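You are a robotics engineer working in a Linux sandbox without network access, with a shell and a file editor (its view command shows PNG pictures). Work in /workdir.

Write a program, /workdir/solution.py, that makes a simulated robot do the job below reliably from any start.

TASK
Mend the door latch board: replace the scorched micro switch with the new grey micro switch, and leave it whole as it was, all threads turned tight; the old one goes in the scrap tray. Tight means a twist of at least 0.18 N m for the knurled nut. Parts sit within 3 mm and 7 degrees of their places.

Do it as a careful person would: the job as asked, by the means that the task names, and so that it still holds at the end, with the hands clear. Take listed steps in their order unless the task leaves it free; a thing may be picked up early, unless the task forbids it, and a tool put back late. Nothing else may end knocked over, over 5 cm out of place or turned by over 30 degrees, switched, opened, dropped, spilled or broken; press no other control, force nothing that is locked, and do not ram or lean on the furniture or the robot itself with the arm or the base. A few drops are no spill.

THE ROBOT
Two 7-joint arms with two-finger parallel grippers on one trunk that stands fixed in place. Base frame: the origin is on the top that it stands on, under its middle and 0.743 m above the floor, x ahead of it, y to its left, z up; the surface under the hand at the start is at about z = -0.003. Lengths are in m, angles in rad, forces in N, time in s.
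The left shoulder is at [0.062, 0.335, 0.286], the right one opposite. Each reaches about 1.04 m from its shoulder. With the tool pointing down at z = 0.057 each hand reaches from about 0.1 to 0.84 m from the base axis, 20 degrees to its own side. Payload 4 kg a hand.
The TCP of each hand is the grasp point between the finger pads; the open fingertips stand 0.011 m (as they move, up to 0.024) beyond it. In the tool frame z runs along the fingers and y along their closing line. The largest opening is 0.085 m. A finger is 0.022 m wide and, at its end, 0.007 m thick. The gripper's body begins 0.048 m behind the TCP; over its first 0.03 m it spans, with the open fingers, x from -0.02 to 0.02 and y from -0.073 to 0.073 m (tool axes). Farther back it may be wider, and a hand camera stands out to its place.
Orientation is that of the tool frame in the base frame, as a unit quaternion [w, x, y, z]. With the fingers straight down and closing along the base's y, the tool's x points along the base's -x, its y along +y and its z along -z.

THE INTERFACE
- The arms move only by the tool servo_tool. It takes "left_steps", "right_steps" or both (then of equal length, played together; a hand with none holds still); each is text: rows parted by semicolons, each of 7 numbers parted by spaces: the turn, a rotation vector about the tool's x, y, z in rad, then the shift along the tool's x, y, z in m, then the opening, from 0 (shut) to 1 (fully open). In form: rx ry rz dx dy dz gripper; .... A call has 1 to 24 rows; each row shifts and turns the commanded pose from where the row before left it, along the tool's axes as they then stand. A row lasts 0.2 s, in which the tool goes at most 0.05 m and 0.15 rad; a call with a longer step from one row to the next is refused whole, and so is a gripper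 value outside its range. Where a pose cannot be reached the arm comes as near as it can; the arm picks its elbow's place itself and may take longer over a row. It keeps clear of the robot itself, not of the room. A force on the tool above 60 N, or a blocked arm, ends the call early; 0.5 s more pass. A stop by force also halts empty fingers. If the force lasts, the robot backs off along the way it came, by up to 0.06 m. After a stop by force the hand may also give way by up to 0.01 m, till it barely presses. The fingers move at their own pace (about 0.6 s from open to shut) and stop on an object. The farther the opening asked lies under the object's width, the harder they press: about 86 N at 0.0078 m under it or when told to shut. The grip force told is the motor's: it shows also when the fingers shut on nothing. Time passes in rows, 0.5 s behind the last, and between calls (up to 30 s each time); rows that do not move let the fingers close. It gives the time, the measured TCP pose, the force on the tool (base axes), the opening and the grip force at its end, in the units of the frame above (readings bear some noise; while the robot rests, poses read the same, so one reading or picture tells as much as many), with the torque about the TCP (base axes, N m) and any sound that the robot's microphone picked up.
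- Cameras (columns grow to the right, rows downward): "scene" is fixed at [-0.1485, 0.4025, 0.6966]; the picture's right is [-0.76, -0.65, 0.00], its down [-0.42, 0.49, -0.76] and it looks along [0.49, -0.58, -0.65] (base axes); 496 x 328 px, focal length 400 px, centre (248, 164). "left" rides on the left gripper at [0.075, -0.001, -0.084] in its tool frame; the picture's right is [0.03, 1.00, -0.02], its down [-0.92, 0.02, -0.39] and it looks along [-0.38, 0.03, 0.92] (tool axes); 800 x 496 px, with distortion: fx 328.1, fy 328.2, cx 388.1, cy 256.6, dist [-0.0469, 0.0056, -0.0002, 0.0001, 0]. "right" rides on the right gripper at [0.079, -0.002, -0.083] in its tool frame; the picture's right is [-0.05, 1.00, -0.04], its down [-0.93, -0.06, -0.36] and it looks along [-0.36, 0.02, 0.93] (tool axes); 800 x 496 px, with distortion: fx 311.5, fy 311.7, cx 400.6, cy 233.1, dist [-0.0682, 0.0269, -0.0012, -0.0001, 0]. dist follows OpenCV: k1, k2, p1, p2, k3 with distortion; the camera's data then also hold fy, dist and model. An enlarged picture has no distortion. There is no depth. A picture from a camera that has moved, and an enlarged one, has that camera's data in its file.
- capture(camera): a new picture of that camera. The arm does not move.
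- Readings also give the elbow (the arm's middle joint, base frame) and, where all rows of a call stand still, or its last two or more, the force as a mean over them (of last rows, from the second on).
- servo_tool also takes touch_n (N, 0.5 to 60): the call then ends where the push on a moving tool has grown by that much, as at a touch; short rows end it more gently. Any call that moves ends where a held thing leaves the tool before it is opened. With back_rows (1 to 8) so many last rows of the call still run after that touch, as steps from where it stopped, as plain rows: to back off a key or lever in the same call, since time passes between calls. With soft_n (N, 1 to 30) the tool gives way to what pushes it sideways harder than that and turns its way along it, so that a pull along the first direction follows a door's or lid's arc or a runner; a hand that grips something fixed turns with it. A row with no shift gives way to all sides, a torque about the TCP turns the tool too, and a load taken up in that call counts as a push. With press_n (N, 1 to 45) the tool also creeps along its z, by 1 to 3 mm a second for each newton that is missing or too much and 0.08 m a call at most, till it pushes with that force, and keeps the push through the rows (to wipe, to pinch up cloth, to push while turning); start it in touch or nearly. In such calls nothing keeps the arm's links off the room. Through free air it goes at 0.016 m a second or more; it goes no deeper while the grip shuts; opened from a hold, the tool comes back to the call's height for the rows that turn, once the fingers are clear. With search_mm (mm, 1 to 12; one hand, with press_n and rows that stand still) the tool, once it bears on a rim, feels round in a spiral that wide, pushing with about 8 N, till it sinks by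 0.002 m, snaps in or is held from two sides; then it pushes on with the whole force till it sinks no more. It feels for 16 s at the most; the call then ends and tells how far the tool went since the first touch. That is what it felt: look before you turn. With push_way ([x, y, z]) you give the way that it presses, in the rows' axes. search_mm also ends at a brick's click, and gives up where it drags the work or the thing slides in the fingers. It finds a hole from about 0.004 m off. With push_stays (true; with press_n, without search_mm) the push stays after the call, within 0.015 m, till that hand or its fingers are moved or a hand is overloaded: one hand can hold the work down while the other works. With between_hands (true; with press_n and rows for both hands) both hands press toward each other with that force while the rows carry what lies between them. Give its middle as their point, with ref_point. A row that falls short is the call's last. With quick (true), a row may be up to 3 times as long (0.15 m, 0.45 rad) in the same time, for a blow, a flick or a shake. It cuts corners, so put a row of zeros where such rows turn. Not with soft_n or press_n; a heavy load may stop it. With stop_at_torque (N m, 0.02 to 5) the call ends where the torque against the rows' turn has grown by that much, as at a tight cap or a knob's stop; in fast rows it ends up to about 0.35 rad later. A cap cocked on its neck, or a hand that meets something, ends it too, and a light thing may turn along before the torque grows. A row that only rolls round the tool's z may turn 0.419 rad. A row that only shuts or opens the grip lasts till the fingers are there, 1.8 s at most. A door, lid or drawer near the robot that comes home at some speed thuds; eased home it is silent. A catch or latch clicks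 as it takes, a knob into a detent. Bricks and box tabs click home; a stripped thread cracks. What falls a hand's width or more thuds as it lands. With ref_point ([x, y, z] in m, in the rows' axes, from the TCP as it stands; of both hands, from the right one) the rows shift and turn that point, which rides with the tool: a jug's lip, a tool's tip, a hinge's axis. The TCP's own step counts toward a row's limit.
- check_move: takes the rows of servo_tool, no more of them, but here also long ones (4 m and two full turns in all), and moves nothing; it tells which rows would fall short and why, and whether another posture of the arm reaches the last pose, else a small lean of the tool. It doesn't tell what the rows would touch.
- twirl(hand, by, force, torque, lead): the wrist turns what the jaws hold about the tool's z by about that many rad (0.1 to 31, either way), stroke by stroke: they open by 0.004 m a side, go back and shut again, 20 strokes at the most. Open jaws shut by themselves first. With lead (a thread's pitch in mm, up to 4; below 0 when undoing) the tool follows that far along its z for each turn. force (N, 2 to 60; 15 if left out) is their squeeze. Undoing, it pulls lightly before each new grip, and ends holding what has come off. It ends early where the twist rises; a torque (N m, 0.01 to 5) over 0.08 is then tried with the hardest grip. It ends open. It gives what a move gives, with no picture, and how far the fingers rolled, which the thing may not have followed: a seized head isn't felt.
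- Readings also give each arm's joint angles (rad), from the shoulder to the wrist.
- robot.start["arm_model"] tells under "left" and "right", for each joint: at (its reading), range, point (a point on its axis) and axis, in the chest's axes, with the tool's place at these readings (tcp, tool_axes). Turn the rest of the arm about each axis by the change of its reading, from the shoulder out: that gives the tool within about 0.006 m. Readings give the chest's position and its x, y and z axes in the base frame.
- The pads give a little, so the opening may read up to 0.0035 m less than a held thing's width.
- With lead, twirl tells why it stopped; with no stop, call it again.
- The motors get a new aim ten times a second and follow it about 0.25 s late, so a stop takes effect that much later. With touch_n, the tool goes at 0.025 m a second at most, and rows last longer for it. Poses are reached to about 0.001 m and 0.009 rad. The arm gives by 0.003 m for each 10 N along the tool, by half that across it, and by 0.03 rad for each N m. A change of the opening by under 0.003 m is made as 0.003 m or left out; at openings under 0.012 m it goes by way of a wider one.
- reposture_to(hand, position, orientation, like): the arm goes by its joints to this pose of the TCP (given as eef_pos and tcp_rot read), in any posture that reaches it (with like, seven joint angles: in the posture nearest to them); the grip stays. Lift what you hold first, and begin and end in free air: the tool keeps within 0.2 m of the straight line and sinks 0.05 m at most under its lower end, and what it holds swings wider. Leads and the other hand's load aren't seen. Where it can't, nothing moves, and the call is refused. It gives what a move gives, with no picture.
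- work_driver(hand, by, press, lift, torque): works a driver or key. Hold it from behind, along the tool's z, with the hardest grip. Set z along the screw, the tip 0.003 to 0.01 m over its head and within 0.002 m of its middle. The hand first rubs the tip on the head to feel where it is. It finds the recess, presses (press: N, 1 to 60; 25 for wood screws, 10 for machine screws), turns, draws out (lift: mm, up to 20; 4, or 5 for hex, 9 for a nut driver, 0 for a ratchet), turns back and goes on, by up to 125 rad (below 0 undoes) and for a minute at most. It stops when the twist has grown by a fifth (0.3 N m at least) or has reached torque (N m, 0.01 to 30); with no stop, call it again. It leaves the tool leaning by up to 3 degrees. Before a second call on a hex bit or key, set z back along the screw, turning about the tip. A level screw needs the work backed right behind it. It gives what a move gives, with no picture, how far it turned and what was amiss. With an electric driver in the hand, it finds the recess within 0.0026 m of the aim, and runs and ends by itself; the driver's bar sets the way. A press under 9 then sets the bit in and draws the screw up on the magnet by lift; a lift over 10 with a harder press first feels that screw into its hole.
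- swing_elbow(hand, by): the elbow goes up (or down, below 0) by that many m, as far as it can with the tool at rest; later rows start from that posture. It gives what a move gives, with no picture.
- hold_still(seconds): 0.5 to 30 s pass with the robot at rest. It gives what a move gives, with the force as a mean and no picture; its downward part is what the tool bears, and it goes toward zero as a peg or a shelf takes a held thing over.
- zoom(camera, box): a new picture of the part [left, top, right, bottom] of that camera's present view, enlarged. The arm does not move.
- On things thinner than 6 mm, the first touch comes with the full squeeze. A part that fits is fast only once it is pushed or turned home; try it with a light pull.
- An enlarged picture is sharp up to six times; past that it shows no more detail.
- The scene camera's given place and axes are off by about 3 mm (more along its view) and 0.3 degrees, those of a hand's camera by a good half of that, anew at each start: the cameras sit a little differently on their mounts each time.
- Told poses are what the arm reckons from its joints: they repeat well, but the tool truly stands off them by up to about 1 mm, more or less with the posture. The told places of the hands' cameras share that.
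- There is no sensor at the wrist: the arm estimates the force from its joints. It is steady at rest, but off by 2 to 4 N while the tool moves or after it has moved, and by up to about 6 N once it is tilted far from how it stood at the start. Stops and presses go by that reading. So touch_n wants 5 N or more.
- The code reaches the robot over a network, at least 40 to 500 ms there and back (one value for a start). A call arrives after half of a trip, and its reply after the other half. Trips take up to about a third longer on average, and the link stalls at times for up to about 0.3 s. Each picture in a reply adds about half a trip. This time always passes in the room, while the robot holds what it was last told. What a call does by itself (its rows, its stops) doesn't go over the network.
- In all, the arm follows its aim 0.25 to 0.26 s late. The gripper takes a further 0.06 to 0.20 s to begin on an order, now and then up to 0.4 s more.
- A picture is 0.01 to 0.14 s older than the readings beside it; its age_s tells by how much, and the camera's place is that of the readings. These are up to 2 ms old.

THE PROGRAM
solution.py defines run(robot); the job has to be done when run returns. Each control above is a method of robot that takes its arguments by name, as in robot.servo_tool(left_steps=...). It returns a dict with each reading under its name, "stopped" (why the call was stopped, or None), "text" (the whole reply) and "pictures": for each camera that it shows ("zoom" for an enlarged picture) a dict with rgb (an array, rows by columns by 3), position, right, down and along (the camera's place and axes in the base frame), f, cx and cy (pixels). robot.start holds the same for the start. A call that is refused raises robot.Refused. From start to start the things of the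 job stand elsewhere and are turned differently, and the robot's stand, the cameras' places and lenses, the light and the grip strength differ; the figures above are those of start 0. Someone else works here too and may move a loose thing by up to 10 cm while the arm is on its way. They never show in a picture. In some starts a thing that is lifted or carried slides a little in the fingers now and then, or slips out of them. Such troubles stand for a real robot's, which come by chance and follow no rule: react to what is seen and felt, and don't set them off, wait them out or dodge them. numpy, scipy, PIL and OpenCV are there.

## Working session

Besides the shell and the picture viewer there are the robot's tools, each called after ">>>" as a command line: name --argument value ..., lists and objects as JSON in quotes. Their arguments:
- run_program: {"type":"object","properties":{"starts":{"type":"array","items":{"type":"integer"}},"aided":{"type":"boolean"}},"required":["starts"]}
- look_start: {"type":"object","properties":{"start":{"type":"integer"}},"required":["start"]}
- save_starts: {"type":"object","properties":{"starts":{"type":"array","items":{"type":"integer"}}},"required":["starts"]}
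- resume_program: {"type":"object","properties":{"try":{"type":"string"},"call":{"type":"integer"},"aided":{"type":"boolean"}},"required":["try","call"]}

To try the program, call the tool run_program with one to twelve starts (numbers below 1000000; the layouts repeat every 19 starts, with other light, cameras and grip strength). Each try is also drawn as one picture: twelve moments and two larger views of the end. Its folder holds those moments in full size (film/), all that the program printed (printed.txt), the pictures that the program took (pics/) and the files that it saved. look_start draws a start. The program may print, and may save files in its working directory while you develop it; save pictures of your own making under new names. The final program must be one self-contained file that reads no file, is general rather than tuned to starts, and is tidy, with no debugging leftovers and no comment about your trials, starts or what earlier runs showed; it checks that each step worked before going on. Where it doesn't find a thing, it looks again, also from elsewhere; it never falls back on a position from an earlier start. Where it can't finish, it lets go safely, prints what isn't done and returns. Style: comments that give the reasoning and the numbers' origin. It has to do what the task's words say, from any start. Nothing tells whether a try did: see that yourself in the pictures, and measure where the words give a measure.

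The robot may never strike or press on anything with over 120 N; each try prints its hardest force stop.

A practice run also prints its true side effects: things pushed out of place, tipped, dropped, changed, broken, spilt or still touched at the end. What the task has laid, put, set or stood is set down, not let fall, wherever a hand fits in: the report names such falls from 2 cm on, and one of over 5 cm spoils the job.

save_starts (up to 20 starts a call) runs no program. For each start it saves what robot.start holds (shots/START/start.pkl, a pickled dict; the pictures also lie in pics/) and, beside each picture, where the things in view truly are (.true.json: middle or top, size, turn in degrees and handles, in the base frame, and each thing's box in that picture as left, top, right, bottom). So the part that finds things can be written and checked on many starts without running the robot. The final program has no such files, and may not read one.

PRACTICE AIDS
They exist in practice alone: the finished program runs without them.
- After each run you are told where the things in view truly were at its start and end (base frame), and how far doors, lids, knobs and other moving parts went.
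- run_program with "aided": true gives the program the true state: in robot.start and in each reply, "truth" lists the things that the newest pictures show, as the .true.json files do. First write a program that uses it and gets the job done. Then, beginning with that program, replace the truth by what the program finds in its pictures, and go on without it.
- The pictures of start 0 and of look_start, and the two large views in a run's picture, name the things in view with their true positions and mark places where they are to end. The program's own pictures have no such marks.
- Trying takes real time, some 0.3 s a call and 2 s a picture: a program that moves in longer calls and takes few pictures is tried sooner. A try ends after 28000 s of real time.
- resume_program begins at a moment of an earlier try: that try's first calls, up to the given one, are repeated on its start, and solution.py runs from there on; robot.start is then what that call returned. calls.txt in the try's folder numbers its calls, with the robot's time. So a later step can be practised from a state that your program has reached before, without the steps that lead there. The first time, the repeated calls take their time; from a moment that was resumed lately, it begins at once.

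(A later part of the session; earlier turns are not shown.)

```bash
cd /workdir && wc -l src/*.py && cat src/a_geom.py src/b_shape.py src/c_view.py
```

```text
   88 src/a_geom.py
  172 src/b_shape.py
  217 src/c_view.py
   55 src/d_room.py
  306 src/e_hand.py
  122 src/f_parts.py
  255 src/g_job.py
  213 src/h_take.py
  124 src/i_nuts.py
   70 src/j_flow.py
 1622 total
import collections
import contextlib
import functools
import itertools

import cv2
import numpy as np
from scipy import ndimage
from scipy.spatial.transform import Rotation

MM = 0.001
X, Y, Z = np.eye(3)


class Trouble(Exception):
    """A step did not work; the text says which."""


class NoWay(Trouble):
    """The hand cannot get there; nothing has moved."""


# ---------------------------------------------------------------- geometry

def turn(vector):
    return Rotation.from_rotvec(vector).as_matrix()


def turn_of(matrix):
    return Rotation.from_matrix(matrix).as_rotvec()


def wrap(angle):
    return (angle + np.pi) % (2 * np.pi) - np.pi


def norm(vectors):
    return np.linalg.norm(vectors, axis=-1)


def unit(vectors):
    return vectors / np.maximum(norm(vectors), 1e-12)[..., None]


def heading(vector):
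    return float(np.arctan2(vector[1], vector[0]))


def pointing_down(yaw):
    """Tool axes with the fingers down and the camera's side (tool x) toward `yaw`."""
    return turn(yaw * Z) @ np.diag([1.0, -1.0, -1.0])


class Pose:
    """A place p and axes R; `a * b` chains poses and `a(points)` maps points."""

    def __init__(self, p=(0, 0, 0), R=np.eye(3)):
        self.p, self.R = np.array(p, float), np.array(R, float)

    def __call__(self, points):
        return np.asarray(points) @ self.R.T + self.p

    def __mul__(self, other):
        return Pose(self(other.p), self.R @ other.R)

    def inverse(self):
        return Pose(-self.R.T @ self.p, self.R.T)

    def moved(self, shift):
        return Pose(self.p + shift, self.R)

    def turned(self, vector, about=None):
        """Turned by a rotation vector (base axes) about a point, its own place if none."""
        about = self.p if about is None else about
        return Pose(about + turn(vector) @ (self.p - about), turn(vector) @ self.R)

    def toward(self, other, share):
        return Pose(self.p + share * (other.p - self.p),
                    self.R @ turn(share * turn_of(self.R.T @ other.R)))

    def apart(self, other):
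        """Distance and angle to another pose."""
        return float(norm(other.p - self.p)), float(norm(turn_of(self.R.T @ other.R)))

    @property
    def yaw(self):
        return heading(self.R[:, 0])


# ------------------------------------------------------- outlines of parts

class Shape:
    """A part's edges as samples, and the boxes that it fills (they hide edges).

    A sample holds a point, the edge's direction and the normals of the two faces that meet
    there; the edge can be seen when one of them faces the camera. Sizes are given in mm,
    as is `error`, by which the real edges may depart from these.
    """

    def __init__(self, scale=1.0, error=0.25):
        self.unit, self.error = scale * MM, error * MM
        self.samples = np.zeros((0, 4, 3))
        self.boxes = []

    def add(self, points, along, first, second):
        rows = np.broadcast_arrays(np.array(points, float) * self.unit, along, first, second)
        self.samples = np.concatenate([self.samples, np.stack(rows, axis=1)])
        return self

    def line(self, a, b, first, second, spacing):
        a, b = np.array(a, float), np.array(b, float)
        count = max(3, int(norm(b - a) / spacing))
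        shares = np.linspace(0, 1, count + 2)[1:-1, None]      # corners are rounded: skip them
        return self.add(a + shares * (b - a), unit(b - a), first, second)

    def circle(self, centre, radius, face, count=16, hole=False):
        angles = np.arange(count) * 2 * np.pi / count
        out = np.stack([np.cos(angles), np.sin(angles), 0 * angles], axis=1)
        return self.add(centre + radius * out, np.cross(Z, out), face, face if hole else out)

    def solid(self, low, high):
        self.boxes.append((np.array(low) * self.unit, np.array(high) * self.unit))
        return self

    def box(self, low, high, spacing, top_only=False):
        corners, axes = np.array([low, high], float), np.eye(3)
        for along, i, j in itertools.product(range(3), (0, 1), (0, 1)):
            u, v = (along + 1) % 3, (along + 2) % 3
            ends = corners.copy()
            ends[:, u], ends[:, v] = corners[i, u], corners[j, v]
            if not top_only or ends[0, 2] == high[2]:
                self.line(*ends, (2 * i - 1) * axes[u], (2 * j - 1) * axes[v], spacing)
        return self.solid(low, high)

    def join(self, other, shift):
        self.add(other.samples[:, 0] / self.unit + shift, *other.samples[:, 1:].swapaxes(0, 1))
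        for low, high in other.boxes:
            self.solid(low / self.unit + shift, high / self.unit + shift)
        return self

    def facing(self, pose, eye):
        """Points and directions of the samples that the shape itself does not hide."""
        points, along = pose(self.samples[:, 0]), self.samples[:, 1] @ pose.R.T
        toward = np.einsum("nki,ni->nk", self.samples[:, 2:] @ pose.R.T, eye - points)
        shown = (toward.max(1) > 0) & ~self.hides(pose, points, eye, -0.2 * MM)
        return points[shown], along[shown]

    def hides(self, pose, points, eye, margin):
        """Which points lie behind this shape's boxes, grown by `margin`, as seen from `eye`."""
        eye, points = pose.inverse()(eye), pose.inverse()(points)
        rays = points - eye
        rays[np.abs(rays) < 1e-9] = 1e-9
        hidden = np.zeros(points.shape[:-1], bool)
        for low, high in self.boxes:
            a, b = (low - margin - eye) / rays, (high + margin - eye) / rays
            enter, leave = np.minimum(a, b).max(-1), np.maximum(a, b).min(-1)
            hidden |= (enter < leave) & (enter < 1) & (leave > 0)
        return hidden


# Sizes in mm, measured by fitting these outlines to close pictures, for a board whose keeper bar
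# is 180 mm long. All parts of one board share one scale, which is measured anew each time.
# A part's origin is the middle of its underside. The board's lies on the bench midway between
# the studs, with x along the bar and y toward the cam levers.
PLATE_TOP, BAR_FOOT, NUT_FOOT, RIB_TOP, STUD_TOP = 15.8, 26.0, 30.9, 41.1, 41.4
STUD_X, SEAT_PITCH = 81.15, 47.52
NUT_HEIGHT, NUT_RADIUS = 16.0, 12.0


def switch_shape(scale):
    shape = Shape(scale).box((-7.87, -13.83, 0), (7.87, 13.83, 10.1), 1.5)
    for side in (-1, 1):
        shape.circle((5 * side, -11 * side, 10.1), 1.85, Z, 10, hole=True)
        shape.circle((5 * side, -11 * side, 0), 1.85, -Z, 10, hole=True)
    for x in (2.03, -3.88):                                                 # terminals
        shape.box((x - 0.33, -22.6, 2.8), (x + 0.33, -13.83, 7.3), 2)
    return shape.box((7.87, 7.56, 3.1), (9.92, 10.2, 7.1), 2)               # plunger


def nut_shape(scale):
    shape = Shape(scale, 0.35).circle((0, 0, NUT_HEIGHT), NUT_RADIUS, Z, 61)
    shape.circle((0, 0, NUT_HEIGHT), 2.7, Z, 24, hole=True).circle((0, 0, 4), NUT_RADIUS, -Z, 61)
    shape.circle((0, 0, 0), 2.7, -Z, 24, hole=True).circle((0, 0, 0), 7, -Z, 36)       # its boss
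    for x, y in ((8.4, 8.4), (11, 4.6), (4.6, 11)):
        shape.solid((-x, -y, 4), (x, y, NUT_HEIGHT))
    return shape


def bar_shape(scale):
    shape = Shape(scale).box((-90, -5.8, 0), (90, 5.8, 5), 8)
    shape.box((-59, -3.95, 5), (59, 3.95, RIB_TOP - BAR_FOOT), 8, top_only=True)
    for side in (-1, 1):
        shape.circle((side * STUD_X, 0, 5), 3.25, Z, 16, hole=True)
    return shape


def board_shape(scale, seats=(-1, 0, 1), bar=True, nuts=True):
    shape = Shape(scale).line((-103.7, -27.7, 15.3), (103.7, -27.7, 15.3), Z, Z, 4)
    shape.line((-20, 56.1, 15.3), (20, 56.1, 15.3), Z, Z, 4)
    for side in (-1, 1):
        left, right = sorted((20 * side, 103.7 * side))
        shape.line((103.7 * side, -27.7, 15.3), (103.7 * side, 53.5, 15.3), Z, Z, 2)
        shape.box((left, 53.5, 15.3), (right, 56.1, 23.5), 6, top_only=True)
    for seat in seats:
        shape.join(switch_shape(scale), (seat * SEAT_PITCH, 0, PLATE_TOP))
    if bar:
        shape.join(bar_shape(scale), (0, 0, BAR_FOOT))
    for x in (-STUD_X, STUD_X):
        shape.solid((x - 5.5, -5.5, 0), (x + 5.5, 5.5, BAR_FOOT - 1))       # a stud on its pillar
        shape.solid((x - 2, -2, 0), (x + 2, 2, STUD_TOP))
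        if nuts:                        # a nut may sit short of tight, so it only hides edges
            shape.solid((x - 12, -12, NUT_FOOT), (x + 12, 12, NUT_FOOT + NUT_HEIGHT + 2))
        else:
            shape.circle((x, 0, STUD_TOP), 1.5, Z, 24, hole=True)
    for x in (-34.5, 59):                                                   # cam levers
        shape.solid((x - 19, 33, 0), (x + 19, 47, 26))
    return shape.solid((-103.7, -27.7, 0), (103.7, 56.1, 15.3))


def tray_shape():
    shape = Shape(error=2)
    corners = np.array([(-57.5, -47.5, 26.5), (57.5, -47.5, 26.5), (57.5, 47.5, 26.5), (-57.5, 47.5, 26.5)])
    for a, b in zip(corners, np.roll(corners, 1, axis=0)):
        shape.line(a, b, Z, Z, 4).solid(np.minimum(a, b) - [2, 2, 26], np.maximum(a, b) + [2, 2, 0])
    return shape


def pads_shape(width):
    """The edges of the fully open finger pads that the hand's camera sees (tool axes)."""
    shape = Shape()
    angles = np.linspace(0.2, 1.4, 5)
    cos, sin = np.cos(angles), np.sin(angles)
    for side in (-1, 1):
        inner, outer = side * width / 2, side * (width / 2 + 6.5)
        for a, b, spacing in (((-11, inner, -26.4), (-11, inner, 6), 1.5),
                              ((11, outer, -26.4), (11, outer, 6), 1.5),
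                              ((-6, inner, 11), (6, inner, 11), 1),
                              ((10, inner, 8.77), (10, outer, 8.77), 0.7),
                              ((11, inner, -26.4), (11, outer, -26.4), 1),
                              ((-11, inner, -26.4), (-11, inner + 4 * side, -26.4), 0.7)):
            shape.line(a, b, -Z, X, spacing)
        corner = np.stack([-6 - 5 * cos, inner + 0 * cos, 6 + 5 * sin], axis=1)
        shape.add(corner, np.stack([sin, 0 * cos, cos], axis=1), -Z, X)
    return shape


def tip_reach(width):
    """How far the fingertips stand beyond the TCP: they swing on links 57 mm long."""
    return np.sqrt(0.057 ** 2 - (width / 2 - 0.005) ** 2) - 0.0325


def fingers_shape(width):
    """Boxes round the pads, the links and the palm, for what they hide from the camera."""
    half, tip = width / 2 / MM, tip_reach(width) / MM
    shape = Shape().solid((-22, -75, -80), (22, 75, -46))
    for side in (-1, 1):
        for x, thick, start, end in ((11, 7.5, 38, 0), (9, 16, 45, 9), (14, 34, 80, 36)):
            near, far = sorted((side * half, side * (half + thick)))
            shape.solid((-x, near, tip - start), (x, far, tip - end))
    return shape


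# ---------------------------------------------------------------- pictures

class View:
    """A picture and its camera. A hand's views also know the tool's pose and its fingers."""

    def __init__(self, picture):
        self.rgb = np.asarray(picture["rgb"], np.float32)
        self.size = np.array(self.rgb.shape[1::-1])
        axes = np.column_stack([picture["right"], picture["down"], picture["along"]])
        self.camera = Pose(picture["position"], turn(turn_of(axes)))
        self.focal = np.array([picture["f"], picture.get("fy") or picture["f"]])
        self.centre = np.array([picture["cx"], picture["cy"]]) - 0.5    # told from the corner
        self.distortion = picture.get("dist")
        self.tool, self.fingers = Pose(), Shape()
        self.blurs = {}

    def project(self, points):
        """Pixels of points; those behind the camera or far to its side land off the picture."""
        local = (points - self.camera.p) @ self.camera.R
        depth = np.maximum(local[..., 2], 1e-6)
        x, y = np.clip(local[..., 0] / depth, -2.2, 2.2), np.clip(local[..., 1] / depth, -2.2, 2.2)
        rr = x * x + y * y
        if self.distortion is not None:
            k1, k2, p1, p2, k3 = self.distortion
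            gain = np.where(rr < 4, 1 + rr * (k1 + rr * (k2 + rr * k3)), 2)
            x, y = (x * gain + 2 * p1 * x * y + p2 * (rr + 2 * x * x),
                    y * gain + 2 * p2 * x * y + p1 * (rr + 2 * y * y))
        return np.stack([x, y], axis=-1) * self.focal + self.centre

    def pixel_size(self, point):
        return norm(point - self.camera.p) / self.focal[0]

    def sees(self, points):
        pixels = self.project(points)
        inside = ((pixels > 3) & (pixels < self.size - 4)).all(-1)
        return inside & ~self.fingers.hides(self.tool, points, self.camera.p, 0.5 * MM)

    def read(self, image, points):
        """An image's values where the points appear; zero off the picture."""
        pixels = np.rint(self.project(points)).astype(int)
        kept = np.clip(pixels, 0, self.size - 1)
        values = image[kept[..., 1], kept[..., 0]]
        values[(kept != pixels).any(-1)] = 0
        return values

    def blurred(self, sigma):
        if sigma not in self.blurs:
            self.blurs[sigma] = cv2.GaussianBlur(self.rgb, (0, 0), sigma)
        return self.blurs[sigma]

    def mat(self):
        """Where the bench's green mat shows. Its tint is the commonest green of this picture,
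        so the light and the camera's colour cast do not matter."""
        tints = tint(self.blurred(1))
        free = np.ones(tints.shape[:2], np.uint8)
        for low, high in self.fingers.boxes:                        # the pads mirror the green
            corners = self.project(self.tool(list(itertools.product(*zip(low, high)))))
            cv2.fillConvexPoly(free, cv2.convexHull(corners.astype(np.int32)), 0)
        green = tints[(free > 0) & (tints.max(-1) < 0.02) & (tints.sum(-1) < -0.15)][::7]
        if len(green) < 500:
            return 0 * free
        usual = np.median(green, axis=0)
        usual = green[np.argsort(norm(green - usual))[:len(green) // 2]].mean(0)
        share = tints @ usual / (usual @ usual)                     # 1 on the mat, 0 on grey
        aside = norm(tints - share[..., None] * usual) / norm(usual)
        return cv2.medianBlur(free * ((share > 0.55) & (share < 1.7) & (aside < 0.35)), 5)

    def bare(self):
        """Where nothing stands before the mat. Clear glass shows only by its rim and streaks,
        so whatever a small outline spans does not count as bare."""
        shade = np.log(self.blurred(1).mean(-1) + 4)
        contrast = np.abs(shade - cv2.GaussianBlur(shade, (0, 0), 3))
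        inland = cv2.erode(self.mat, np.ones((13, 13)))
        bare = cv2.erode(self.mat, np.ones((3, 3)))
        bare &= 1 - cv2.dilate(inland * (contrast > 0.05), np.ones((5, 5)))
        outlines = cv2.findContours(1 - bare, cv2.RETR_CCOMP, cv2.CHAIN_APPROX_SIMPLE)
        for outline, links in zip(outlines[0], outlines[1][0]):
            extent = max(cv2.boundingRect(outline)[2:])
            if links[3] < 0 and extent < 200:                       # under 12 px it is grain
                cv2.fillConvexPoly(bare, cv2.convexHull(outline), int(extent < 12))
        return bare

    def outline(self, shape, pose):
        """The samples that show here, their normals in the picture, and their share."""
        points, along = shape.facing(pose, self.camera.p)
        seen = self.sees(points)
        points, along = points[seen], along[seen]
        tangents = unit(self.project(points + 0.1 * MM * along) - self.project(points))
        return points, tangents[:, ::-1] * [1, -1], seen.mean()

    def edges(self, pixels, normals, reach):
        """Offset (px) and strength of the likeliest edge along each normal, within reach."""
        step = 0.5 * 2 ** max(0, int(np.log2(reach / 4)))
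        offsets = np.arange(-int(reach / step) - 3, int(reach / step) + 4) * step
        along = normals[:, ::-1] * [-1, 1]
        grid = (pixels[:, None, None] + offsets[:, None, None] * normals[:, None, None]
                + np.arange(-4, 5, 2)[:, None] * step * along[:, None, None])
        grid = grid.astype(np.float32).reshape(len(pixels), -1, 2)
        colours = cv2.remap(self.blurred(2 * step), grid, None, cv2.INTER_LINEAR,
                            borderMode=cv2.BORDER_REPLICATE)
        profile = colours.reshape(len(pixels), len(offsets), -1, 3).mean(2)
        # A step counts against the brightness there, or the dark nut's edges would be lost.
        slope = norm(profile[:, 2:] - profile[:, :-2]) / np.sqrt(profile[:, 1:-1].mean(-1) + 5)
        before, here, after = slope[:, :-2], slope[:, 1:-1], slope[:, 2:]
        peaks = (here > before) & (here >= after)
        merit = peaks * np.minimum(here, 1.2) * np.exp(-(offsets[2:-2] / reach) ** 2)
        best = np.arange(len(pixels)), merit.argmax(1)
        bend = np.minimum(before - 2 * here + after, -1e-6)
        exact = offsets[2:-2] + peaks * step * (before - after) / (2 * bend)
        return exact[best], np.clip((here * peaks)[best] / 0.6 - 0.35, 0, 1)


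def tint(rgb):
    """Log of red and of blue over green: colour without brightness."""
    logs = np.log(np.asarray(rgb) + 4.0)
    return logs[..., [0, 2]] - logs[..., [1]]


def fit(shape, pose, views, reaches, shift, tilt, grow=0.0, axes=np.eye(3)):
    """Draws an outline onto the pictures' edges, looking less far (reaches, mm) each round.

    shift (mm), tilt (rad), both along `axes`, and grow tell how far the pose and the scale
    may be off. Gives the pose, the scale, and the share of the outline that lies on edges.
    """
    spread = np.array([*np.multiply(shift, MM), *tilt, grow])
    total, scale, score = np.zeros(7), 1.0, 0.0
    for reach in reaches:
        slopes, misses, weights, shares = [], [], [], []
        for view in views:
            points, normals, share = view.outline(shape, pose)
            if len(points) < 10:
                continue
            arms = (points - pose.p) * scale
            pixels = view.project(pose.p + arms)
            grain = max(1.0, shape.error / view.pixel_size(pose.p))
            window = max(2.5, reach * MM / view.pixel_size(pose.p))
            offsets, strengths = view.edges(pixels, normals, window)
            moved = view.project(pose.p + arms[:, None] + 0.1 * MM * np.eye(3)) - pixels[:, None]
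            push = np.einsum("nki,ni->nk", moved, normals) / (0.1 * MM * grain)
            slopes.append(np.c_[push @ axes, np.cross(arms, push) @ axes, (arms * push).sum(1)])
            misses.append(offsets / grain)
            weights.append(strengths)
            shares.append(share)
        if not slopes:
            return pose, scale, 0.0
        slopes = np.concatenate(slopes) * spread
        misses, weights = np.concatenate(misses), np.concatenate(weights)
        step = np.zeros(7)
        for limit in np.geomspace(max(np.abs(misses).max(), 1), 1, 8):    # shed stray edges
            trusted = slopes.T * weights / (1 + ((misses - slopes @ step) / limit) ** 2) ** 2
            step = np.linalg.solve(trusted @ slopes + np.eye(7), trusted @ misses - total)
        total += step
        change = step * spread
        pose = pose.turned(axes @ change[3:6]).moved(axes @ change[:3])
        scale *= 1 + change[6]
        on_edge = np.abs(misses - slopes @ step) < 1.2
        score = float(np.mean(weights * on_edge)) * min(1.0, max(shares) / 0.35)
    return pose, scale, score


def match(shape, poses, shifts, view, blur):
    """Tries each pose at every shift against the picture's edges, smeared by `blur` (m).
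    Gives (merit, shifted pose) for each pose, as starts for `fit`."""
    sigma = max(1, round(blur / view.pixel_size(poses[0].p)))
    smooth = view.blurred(sigma)
    slopes = np.stack(np.gradient(smooth, axis=(1, 0)), axis=-1)
    slopes *= sigma / np.sqrt(smooth.mean(-1) + 5)[..., None, None]
    found = []
    for pose in poses:
        points, normals, _ = view.outline(shape, pose)
        across = np.einsum("snci,ni->snc", view.read(slopes, points + shifts[:, None]), normals)
        merits = np.sqrt(np.minimum(norm(across), 2)).sum(1) / (len(points) + 20)
        found.append((float(merits.max()), pose.moved(shifts[merits.argmax()])))
    return found


def lattice(step, *halves):
    """Points `step` apart that fill a box with these half sizes."""
    ticks = [np.arange(-round(half / step), round(half / step) + 1) * step for half in halves]
    return np.stack(np.meshgrid(*ticks, indexing="ij"), axis=-1)


def best(pairs):
    return max(pairs, key=lambda pair: pair[0])


Blob = collections.namedtuple("Blob", "centre long short yaw colour")


def blobs(views, masks, centre, least, feet):
    """Patches at least `least` wide of the level plane round `centre` that no view's mask
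    rules out, without the robot's feet."""
    step = 1.5 * MM
    plane = (centre + lattice(step, 0.5, 0.5, 0)[:, :, 0]).astype(np.float32)
    covered = 1 - np.max([view.read(mask, plane) for view, mask in zip(views, masks)], axis=0)
    for foot in feet:
        covered[norm(plane[..., :2] - foot[:2]) < 0.065] = 0
    disc = cv2.getStructuringElement(cv2.MORPH_ELLIPSE, (int(least / step) | 1,) * 2)
    labels, _ = ndimage.label(cv2.morphologyEx(covered, cv2.MORPH_OPEN, disc))
    found = []
    for label, window in enumerate(ndimage.find_objects(labels), 1):
        points = plane[window][labels[window] == label]
        if not 40 < len(points) < 20000:                            # 1 to 450 square cm
            continue
        middle, sides, degrees = cv2.minAreaRect(points[:, :2] / np.float32(MM))
        yaw = np.radians(degrees + (90 if sides[1] > sides[0] else 0))
        short, long = np.sort(sides) * MM + step
        colours = [np.median(view.read(view.rgb, points), axis=0)
                   for view in views if view.sees(points[::10]).mean() > 0.5]
        if colours:
            found.append(Blob(np.array([*np.multiply(middle, MM), centre[2]]), long, short, yaw,
                              np.median(colours, axis=0)))
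    return found
```

```bash
cd /workdir && cat src/d_room.py src/e_hand.py
```

```text
# -------------------------------------------------------------- free space

class Room:
    """The free space over the bench, in cells of 1 cm. A cell is free once bare mat was seen
    through it; the rest counts as filled, up to 0.3 m (the leaflet and the tallest bottles)."""

    CELL = 0.01

    def __init__(self, bench, shoulders):
        self.bench = bench
        self.cells = lattice(self.CELL, 0.65, 0.7, 0.16) + [0.35, 0, bench + 0.165]
        self.ground = self.cells[:, :, 0]
        self.filled = self.cells[..., 2] < bench + 0.3
        # The robot's own posts, as ends and radius: the leaning pole with its foot and bracket,
        # and each arm's column, on which the idle arm stands upright.
        self.posts = [((0, -0.01, 0.1), (-0.13, -0.01, 0.85), 0.025), ((0, 0, 0), (0, 0, 0.07), 0.058)]
        self.posts += [((x, y, 0), (x, y, 1), 0.05) for x, y, _ in shoulders]
        self.feet = np.array([foot for foot, _, _ in self.posts[1:]])
        self.update([])

    def carve(self, view):
        self.filled[self.filled] = view.read(view.bare, self.cells[self.filled]) == 0

    def update(self, footprints):
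        """Works out distances. Pictures cannot clear the space right over a thing, so the known
        things come in by their footprints: (pose, least x y, greatest x y, height)."""
        filled, levels = self.filled.copy(), self.cells[0, 0, :, 2] - self.bench
        filled[..., 9:] = np.logical_and.accumulate(filled[..., 9:], axis=-1)   # nothing floats
        heights = (filled * levels).max(-1)
        taken = heights > 0
        for foot in self.feet:
            heights[norm((self.ground - foot)[..., :2]) < 0.095] = 0
        for margin in (0.02, 0.004):
            for pose, low, high, height in footprints:
                local = pose.inverse()(self.ground)[..., :2]
                inside = ((local > low - margin) & (local < high + margin)).all(-1)
                heights[inside] = 0 if margin > 0.01 else np.maximum(heights[inside], height)
        self.spare_ground = ndimage.distance_transform_edt(~taken & (heights == 0), self.CELL)
        self.distances = ndimage.distance_transform_edt(levels > heights[..., None], self.CELL)

    def lookup(self, table, points):
        index = ((points - self.cells[0, 0, 0]) / self.CELL)[..., :table.ndim]
        return ndimage.map_coordinates(table, np.moveaxis(index, -1, 0), order=1, mode="nearest")

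    def gap(self, points):
        """Distance from points to the nearest obstacle."""
        above = np.maximum(points[..., 2] - self.cells[0, 0, -1, 2], 0)
        gaps = self.lookup(self.distances, points) + above - self.CELL / 2
        for foot, head, radius in self.posts:
            axis, out = np.subtract(head, foot), points - foot
            share = np.clip(out @ axis / (axis @ axis), 0, 1)
            gaps = np.minimum(gaps, norm(out - share[..., None] * axis) - radius)
        return np.minimum(gaps, points[..., 2] - self.bench)


# ------------------------------------------------------------------ an arm

UPPER_ARM, FOREARM, WRIST_TO_TCP = 0.4208, 0.3144, 0.3095       # from the arm's model
FULL_SPAN, LEAST_SPAN = 0.72, 0.255     # shoulder to wrist, a little inside the elbow's range
WIDEST = 0.085
CARRY = 0.105       # TCP over the bench, at which a held part clears the studs and nuts
ALOFT = 0.38        # TCP height at which the fingers clear everything on the bench


class Hand:
    """One arm with its gripper and camera."""

    def __init__(self, robot, side):
        self.robot, self.side, self.reply = robot, side, robot.start
        model = robot.start["arm_model"][side]
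        self.shoulder = np.add(robot.start["chest position"],
                               [*model["point"][0][:2], model["point"][1][2]])
        self.sense = np.sign(model["axis"][0][2])       # the two arms are mirror images
        self.aim, self.readings, self.opening = self.pose, 1, 1.0
        self.whole_view = View(robot.start["pictures"][side])
        self.told_mount = self.mount = self.pose.inverse() * self.whole_view.camera
        self.room, self.whim, self.chance = None, 0.0, np.random.default_rng(0)

    # -- readings and plain moves

    @property
    def pose(self):
        w, *xyz = self.reply[f"{self.side}_tcp_rot"]
        return Pose(self.reply[f"{self.side}_eef_pos"], Rotation.from_quat([*xyz, w]).as_matrix())

    @property
    def width(self):
        return self.reply[f"{self.side}_gripper_width"]

    @property
    def squeeze(self):
        return self.reply[f"{self.side}_grasp_force"]

    def steps(self, rows):
        text = "; ".join(" ".join(f"{x:.4f}" for x in (*row, self.opening)) for row in rows)
        return {f"{self.side}_steps": text}

    def rows(self, poses):
        """Rows from the aim through the poses, rounded as the robot reads them."""
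        rows, aim = [], self.aim
        for pose in poses:
            step = aim.inverse() * pose
            rows.append(np.round([*turn_of(step.R), *step.p], 4))
            aim = aim * Pose(rows[-1][3:], turn(rows[-1][:3]))
        return rows

    def servo(self, rows, **options):
        """Plays rows and keeps track of the aim. Gives the reason of a stop, or None."""
        rows = np.round(rows, 4)
        for first in range(0, len(rows), 24):
            self.reply = self.robot.servo_tool(**self.steps(rows[first:first + 24]), **options)
            for row in rows[first:first + 24]:
                self.aim = self.aim * Pose(row[3:], turn(row[:3]))
            if self.reply["stopped"] or "press_n" in options:
                self.aim, self.readings = self.pose, 1
            if self.reply["stopped"]:
                break
        return self.reply["stopped"]

    def control(self, name, **arguments):
        """A built-in control; the aim is then wherever it left the tool."""
        self.reply = getattr(self.robot, name)(hand=self.side, **arguments)
        self.aim, self.readings = self.pose, 1
        return self.reply["stopped"]

    def follow(self, poses):
        """Goes through free air. Each pose is reached with a scatter of some 0.5 mm, so the aim
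        is drawn toward the mean of the last few readings, not set to the last one."""
        stopped = self.servo(self.rows([*poses, poses[-1]]))
        distance, angle = self.aim.apart(self.pose)
        if stopped or distance > 0.006 or angle > 0.05:
            self.aim, self.readings = self.pose, 1
            raise Trouble(stopped or "the arm fell short of its aim")
        self.readings = min(self.readings + 1, 5)
        self.aim = self.aim.toward(self.pose, 1 / self.readings)

    def line(self, goal, step):
        distance, angle = self.aim.apart(goal)
        count = int(max(distance / step, angle / 0.14)) + 1
        return [self.aim.toward(goal, (i + 1) / count) for i in range(count)]

    def move(self, goal, step=0.03):
        self.follow(self.line(goal, step))

    def feel(self, goal, force=8, step=3 * MM):
        """Creeps toward a pose; true if it met something. 8 N is twice the force's error."""
        start, readings = self.aim, self.readings
        stopped = self.servo(self.rows(self.line(goal, step)), touch_n=force)
        way = goal.p - start.p
        share = (self.pose.p - start.p) @ way / (way @ way)
        met = bool(stopped) or (1 - share) * norm(way) > 4 * MM
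        if met:                         # the aim stays on the line, as far as the tool got
            self.aim, self.readings = start.toward(goal, share), min(readings, 2)
        return met

    def swing(self, tool, axis, angle, rise=0.0):
        """Turns the tool, which stands about at the pose `tool`, round the upright line through
        `axis`, anticlockwise from above. Only a plain roll may go 0.4 rad in a row."""
        count = int(abs(angle) / (0.4 if tool.R[2, 2] < -0.9999 else 0.14)) + 1
        offset = self.aim * tool.inverse()
        stopped = self.servo(self.rows(
            offset * tool.turned(share * angle * Z, axis).moved(share * rise * Z)
            for share in np.linspace(0, 1, count + 1)[1:]))
        if stopped:
            raise Trouble(stopped)

    def set_opening(self, width):
        """The fingers go there with the next move."""
        self.opening = float(np.clip(width / WIDEST, 0, 1))

    def grip(self, width):
        self.set_opening(width)
        self.servo(np.zeros((2, 6)))

    # -- the camera

    def view(self, picture):
        view = View(picture)
        view.tool = view.camera * self.told_mount.inverse()
        view.camera, view.fingers = view.tool * self.mount, fingers_shape(self.width)
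        return view

    def capture(self):
        return self.view(self.robot.capture(camera=self.side)["pictures"][self.side])

    def zoom(self, points, margin):
        """An enlarged picture (six times at most) of the points and `margin` m around them."""
        whole = self.whole_view
        whole.camera = self.pose * self.mount
        around = margin * np.concatenate([whole.camera.R.T[:2], -whole.camera.R.T[:2]])
        pixels = whole.project(np.reshape(points, (-1, 1, 3)) + around).reshape(-1, 2)
        low, high = np.clip([pixels.min(0), pixels.max(0)], 0, whole.size)
        size = whole.size * max(*((high - low) / whole.size), 1 / 6)
        corner = np.clip((low + high - size) / 2, 0, whole.size - size)
        box = [int(x) for x in (*corner, *(corner + size))]
        return self.view(self.robot.zoom(camera=self.side, box=box)["pictures"]["zoom"])

    def calibrate(self):
        """The camera's told place is a few mm off. The open pads show where it really sits."""
        pads = pads_shape(self.width / MM)
        view = self.zoom(self.pose(pads.samples[:, 0]), 8 * MM)
        view.fingers = Shape()
        shifts = lattice(MM, 6 * MM, 6 * MM, 6 * MM).reshape(-1, 3)
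        _, tool = best(match(pads, [view.tool], shifts, view, 0.5 * MM))
        tool, _, score = fit(pads, tool, [view], (1, 0.6, 0.4, 0.4), (3, 3, 3), (0.002,) * 3)
        if score > 0.7:
            self.mount = tool.inverse() * view.camera
        return score > 0.7

    # -- postures

    def elbow(self, wrist):
        """Where the elbow is when it stands highest."""
        span = np.clip(norm(wrist - self.shoulder), 0.2, 0.73)
        way = unit(wrist - self.shoulder)
        along = (UPPER_ARM ** 2 - FOREARM ** 2 + span ** 2) / (2 * span)
        return self.shoulder + along * way + np.sqrt(UPPER_ARM ** 2 - along ** 2) * unit(Z - way[2] * way)

    def reaches(self, pose):
        """With the elbow up and a margin on the wrist's bend (2.04) and roll (3.05)."""
        wrist = pose(-WRIST_TO_TCP * Z)
        forearm = unit(wrist - self.elbow(wrist)) @ pose.R
        return (LEAST_SPAN - MM < norm(wrist - self.shoulder) < FULL_SPAN + MM
                and forearm[2] > np.cos(1.98) and abs(heading(forearm)) < 2.8)

    def leaned(self, pose):
        """The pose, leaned about the fingertips just as far as the arm's span needs."""
        sideways = unit(np.cross(pose.p - self.shoulder, Z))
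        for _ in range(5):
            span = norm(pose(-WRIST_TO_TCP * Z) - self.shoulder)
            excess = span - np.clip(span, LEAST_SPAN, FULL_SPAN)
            if abs(excess) < MM / 2:
                break
            pose = pose.turned(sideways * np.clip(excess / 0.27, -0.2, 0.2), pose(0.02 * Z))
        return pose

    def polar(self, pose):
        """Distance and bearing from the shoulder, height, and roll and lean against that bearing.
        Moves that are straight in these terms never wind the wrist up to its stop."""
        out = pose.p - self.shoulder
        axes = turn(-heading(out) * Z) @ pose.R
        lean = unit(np.cross(axes[:, 2], Z)) * np.arccos(np.clip(-axes[2, 2], -1, 1))
        roll = heading(turn(-lean) @ axes[:, 0])
        return np.array([norm(out[:2]), heading(out), pose.p[2], roll, *lean[:2]])

    def from_polar(self, polar):
        distance, bearing, height, roll, *lean = polar
        foot = Pose([*self.shoulder[:2], 0], turn(bearing * Z))
        return foot * Pose([distance, 0, height], turn([*lean, 0]) @ pointing_down(roll))

    def reposture(self, bearing, *bends):
        """Brings the whole arm into the upright plane at this bearing."""
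        slants = np.cumsum(bends)
        reach = np.array([UPPER_ARM, FOREARM, WRIST_TO_TCP])
        pose = Pose(self.shoulder, turn(bearing * Z)) * Pose(
            [reach @ np.sin(slants), 0, reach @ np.cos(slants)], turn(slants[2] * Y) @ turn(np.pi * Z))
        self.control("reposture_to", position=pose.p.tolist(),
                     orientation=np.roll(Rotation.from_matrix(pose.R).as_quat(), 1).tolist(),
                     like=[float(self.sense * bearing), bends[0], 0, bends[1], 0, bends[2], 0])

    def draw_in(self):
        """Straight up, then toward the robot's middle, where no wall can stand."""
        start = self.polar(self.aim)
        above = np.array([*start[:2], max(start[2], ALOFT), *start[3:]])
        self.follow(self.path([start, above, [0.34, 0.45 * self.sense, 0.43, start[3], 0, 0]]))

    def stand_by(self):
        self.reposture(0.4 * self.sense, 0.0, 0.3, 0.7)

    def get_ready(self):
        self.reposture(0.7 * self.sense, 0.1, 1.35, np.pi - 1.45)

    # -- routes

    def gaps(self, poses, load=0.0):
        """The least gap between the hand, as a set of balls, and the room, for each pose.
        A held part reaches out by `load` along the tool's x."""
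        camera = self.mount(-0.012 * Z)
        balls = np.array([(x, 0, 0.015, 0.012) for x in np.linspace(-load, load, 6)] + [
            (0, 0, -0.005, 0.03), (0, 0.047, -0.06, 0.021), (0, -0.047, -0.06, 0.021),
            (0, 0, -0.085, 0.04), (0, 0, -0.125, 0.04), (*camera, 0.025),
            (0.055, 0.028, -0.16, 0.025), (0.055, -0.028, -0.16, 0.025),
            *((0, 0, -z, 0.047) for z in (0.17, 0.22, 0.27, 0.31))])
        centres = np.array([pose(balls[:, :3]) for pose in poses])
        # The fingers and their load are meant to come down among low things.
        centres[:, :7, 2] = np.maximum(centres[:, :7, 2], self.room.bench + CARRY)
        return (self.room.gap(centres) - balls[:, 3]).min(1)

    def path(self, corners):
        poses = []
        for a, b in zip(corners, corners[1:]):
            change = np.subtract(b, a)
            length = norm(change[:3] * [1, max(a[0], b[0]), 1])
            angle = abs(change[1] + change[3]) + norm(change[4:]) + abs(change[1]) / 2
            count = int(max(length / 0.03, angle / 0.13)) + 1
            for share in np.linspace(0, 1, count + 1)[1:]:
                pose, last = self.leaned(self.from_polar(a + share * change)), (poses or [self.aim])[-1]
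                parts = int(max(np.divide(last.apart(pose), (0.045, 0.145)))) + 1
                poses += [last.toward(pose, (i + 1) / parts) for i in range(parts)]
        return poses

    def routes(self, goal, load):
        """Ways to the goal (up, over, down), the low and short ones first, that come no nearer
        to anything than 2 cm, or than their ends are."""
        start, end = self.polar(self.aim), self.polar(goal)
        needed = min(0.02, self.gaps([self.aim, goal], load).min() - 0.004)
        on_the_spot = norm((goal.p - self.aim.p)[:2]) < 0.012 and self.aim.apart(goal)[1] < 0.3
        lowest = max(start[2], end[2], 0 if on_the_spot else self.room.bench + CARRY)
        heights = [*np.arange(lowest, ALOFT - 0.03, 0.05), max(lowest, ALOFT)]
        detours = [(0, 0), (-0.08, 0), (0.08, 0), (0, 0.15), (0, -0.15), (-0.08, 0.2), (-0.08, -0.2)]
        tight = []
        for height, detour in itertools.product(heights, [None, *detours]):
            corners = np.array([start, start, start, end, end, end])
            corners[1:5, 2] = height
            if detour:                                  # the hand turns only at a spot between
                corners[2:4, :2] = (start[:2] + end[:2]) / 2 + detour
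            poses = self.path(corners if detour else corners[[0, 1, 4, 5]])
            gap = self.gaps(poses, load).min()
            if gap >= needed:
                yield poses
            elif gap >= needed - 0.015:
                tight.append((gap, poses))
        if tight:
            yield best(tight)[1]

    def can_follow(self, poses):
        picked = poses[::-1][::len(poses) // 24 + 1][::-1]
        reply = self.robot.check_move(**self.steps(self.rows(picked)))
        return f"{self.side} hand would fall short" not in reply

    def costs(self, poses, load=0.0):
        """How awkward poses are: 0 with 3 cm all round, 1 at 2 cm, and steeply more below that,
        where the arm begins to refuse poses near the robot's own posts."""
        gaps = self.gaps(poses, load)
        crowding = 100 * np.maximum(0.03 - gaps, 0) + 300 * np.maximum(0.019 - gaps, 0)
        return np.where([self.reaches(pose) for pose in poses], crowding, np.inf)

    def raise_elbow(self):
        """Rolling makes the elbow drift aside, which uses up the wrist's range."""
        highest = self.elbow(self.pose(-WRIST_TO_TCP * Z))
        if norm(highest - self.reply[f"{self.side}_elbow"]) > 0.1:
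            with contextlib.suppress(self.robot.Refused):
                self.control("swing_elbow", by=0.2)

    def go_over(self, poses, penalties, hover, load=0.0):
        """Travels to `hover` m over the handiest of the poses, and gives its index. After a
        setback `whim` shuffles near-equal poses, so that the same one is not tried over again."""
        turns = [abs(self.polar(pose)[3] - self.polar(self.aim)[3] / 2) for pose in poses]
        costs = self.costs(poses, load) + penalties + 0.1 * np.array(turns)
        costs += self.whim * self.chance.random(len(costs))
        self.raise_elbow()
        for index in np.argsort(costs)[:min(20, np.isfinite(costs).sum())]:
            over = self.leaned(poses[index].moved(hover * Z))
            for route in itertools.islice(self.routes(over, load), 3):
                if self.can_follow([*route, poses[index]]):
                    log('go_over', index, len(poses), 'cost', costs[index], 'gap', self.gaps([poses[index]], load), 'route gap', self.gaps(route, load).min(), 'top', max(p.p[2] for p in route), self.polar(over))  #DEV
                    self.follow(route)
                    return index
        raise NoWay("the hand found no clear way there")
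```

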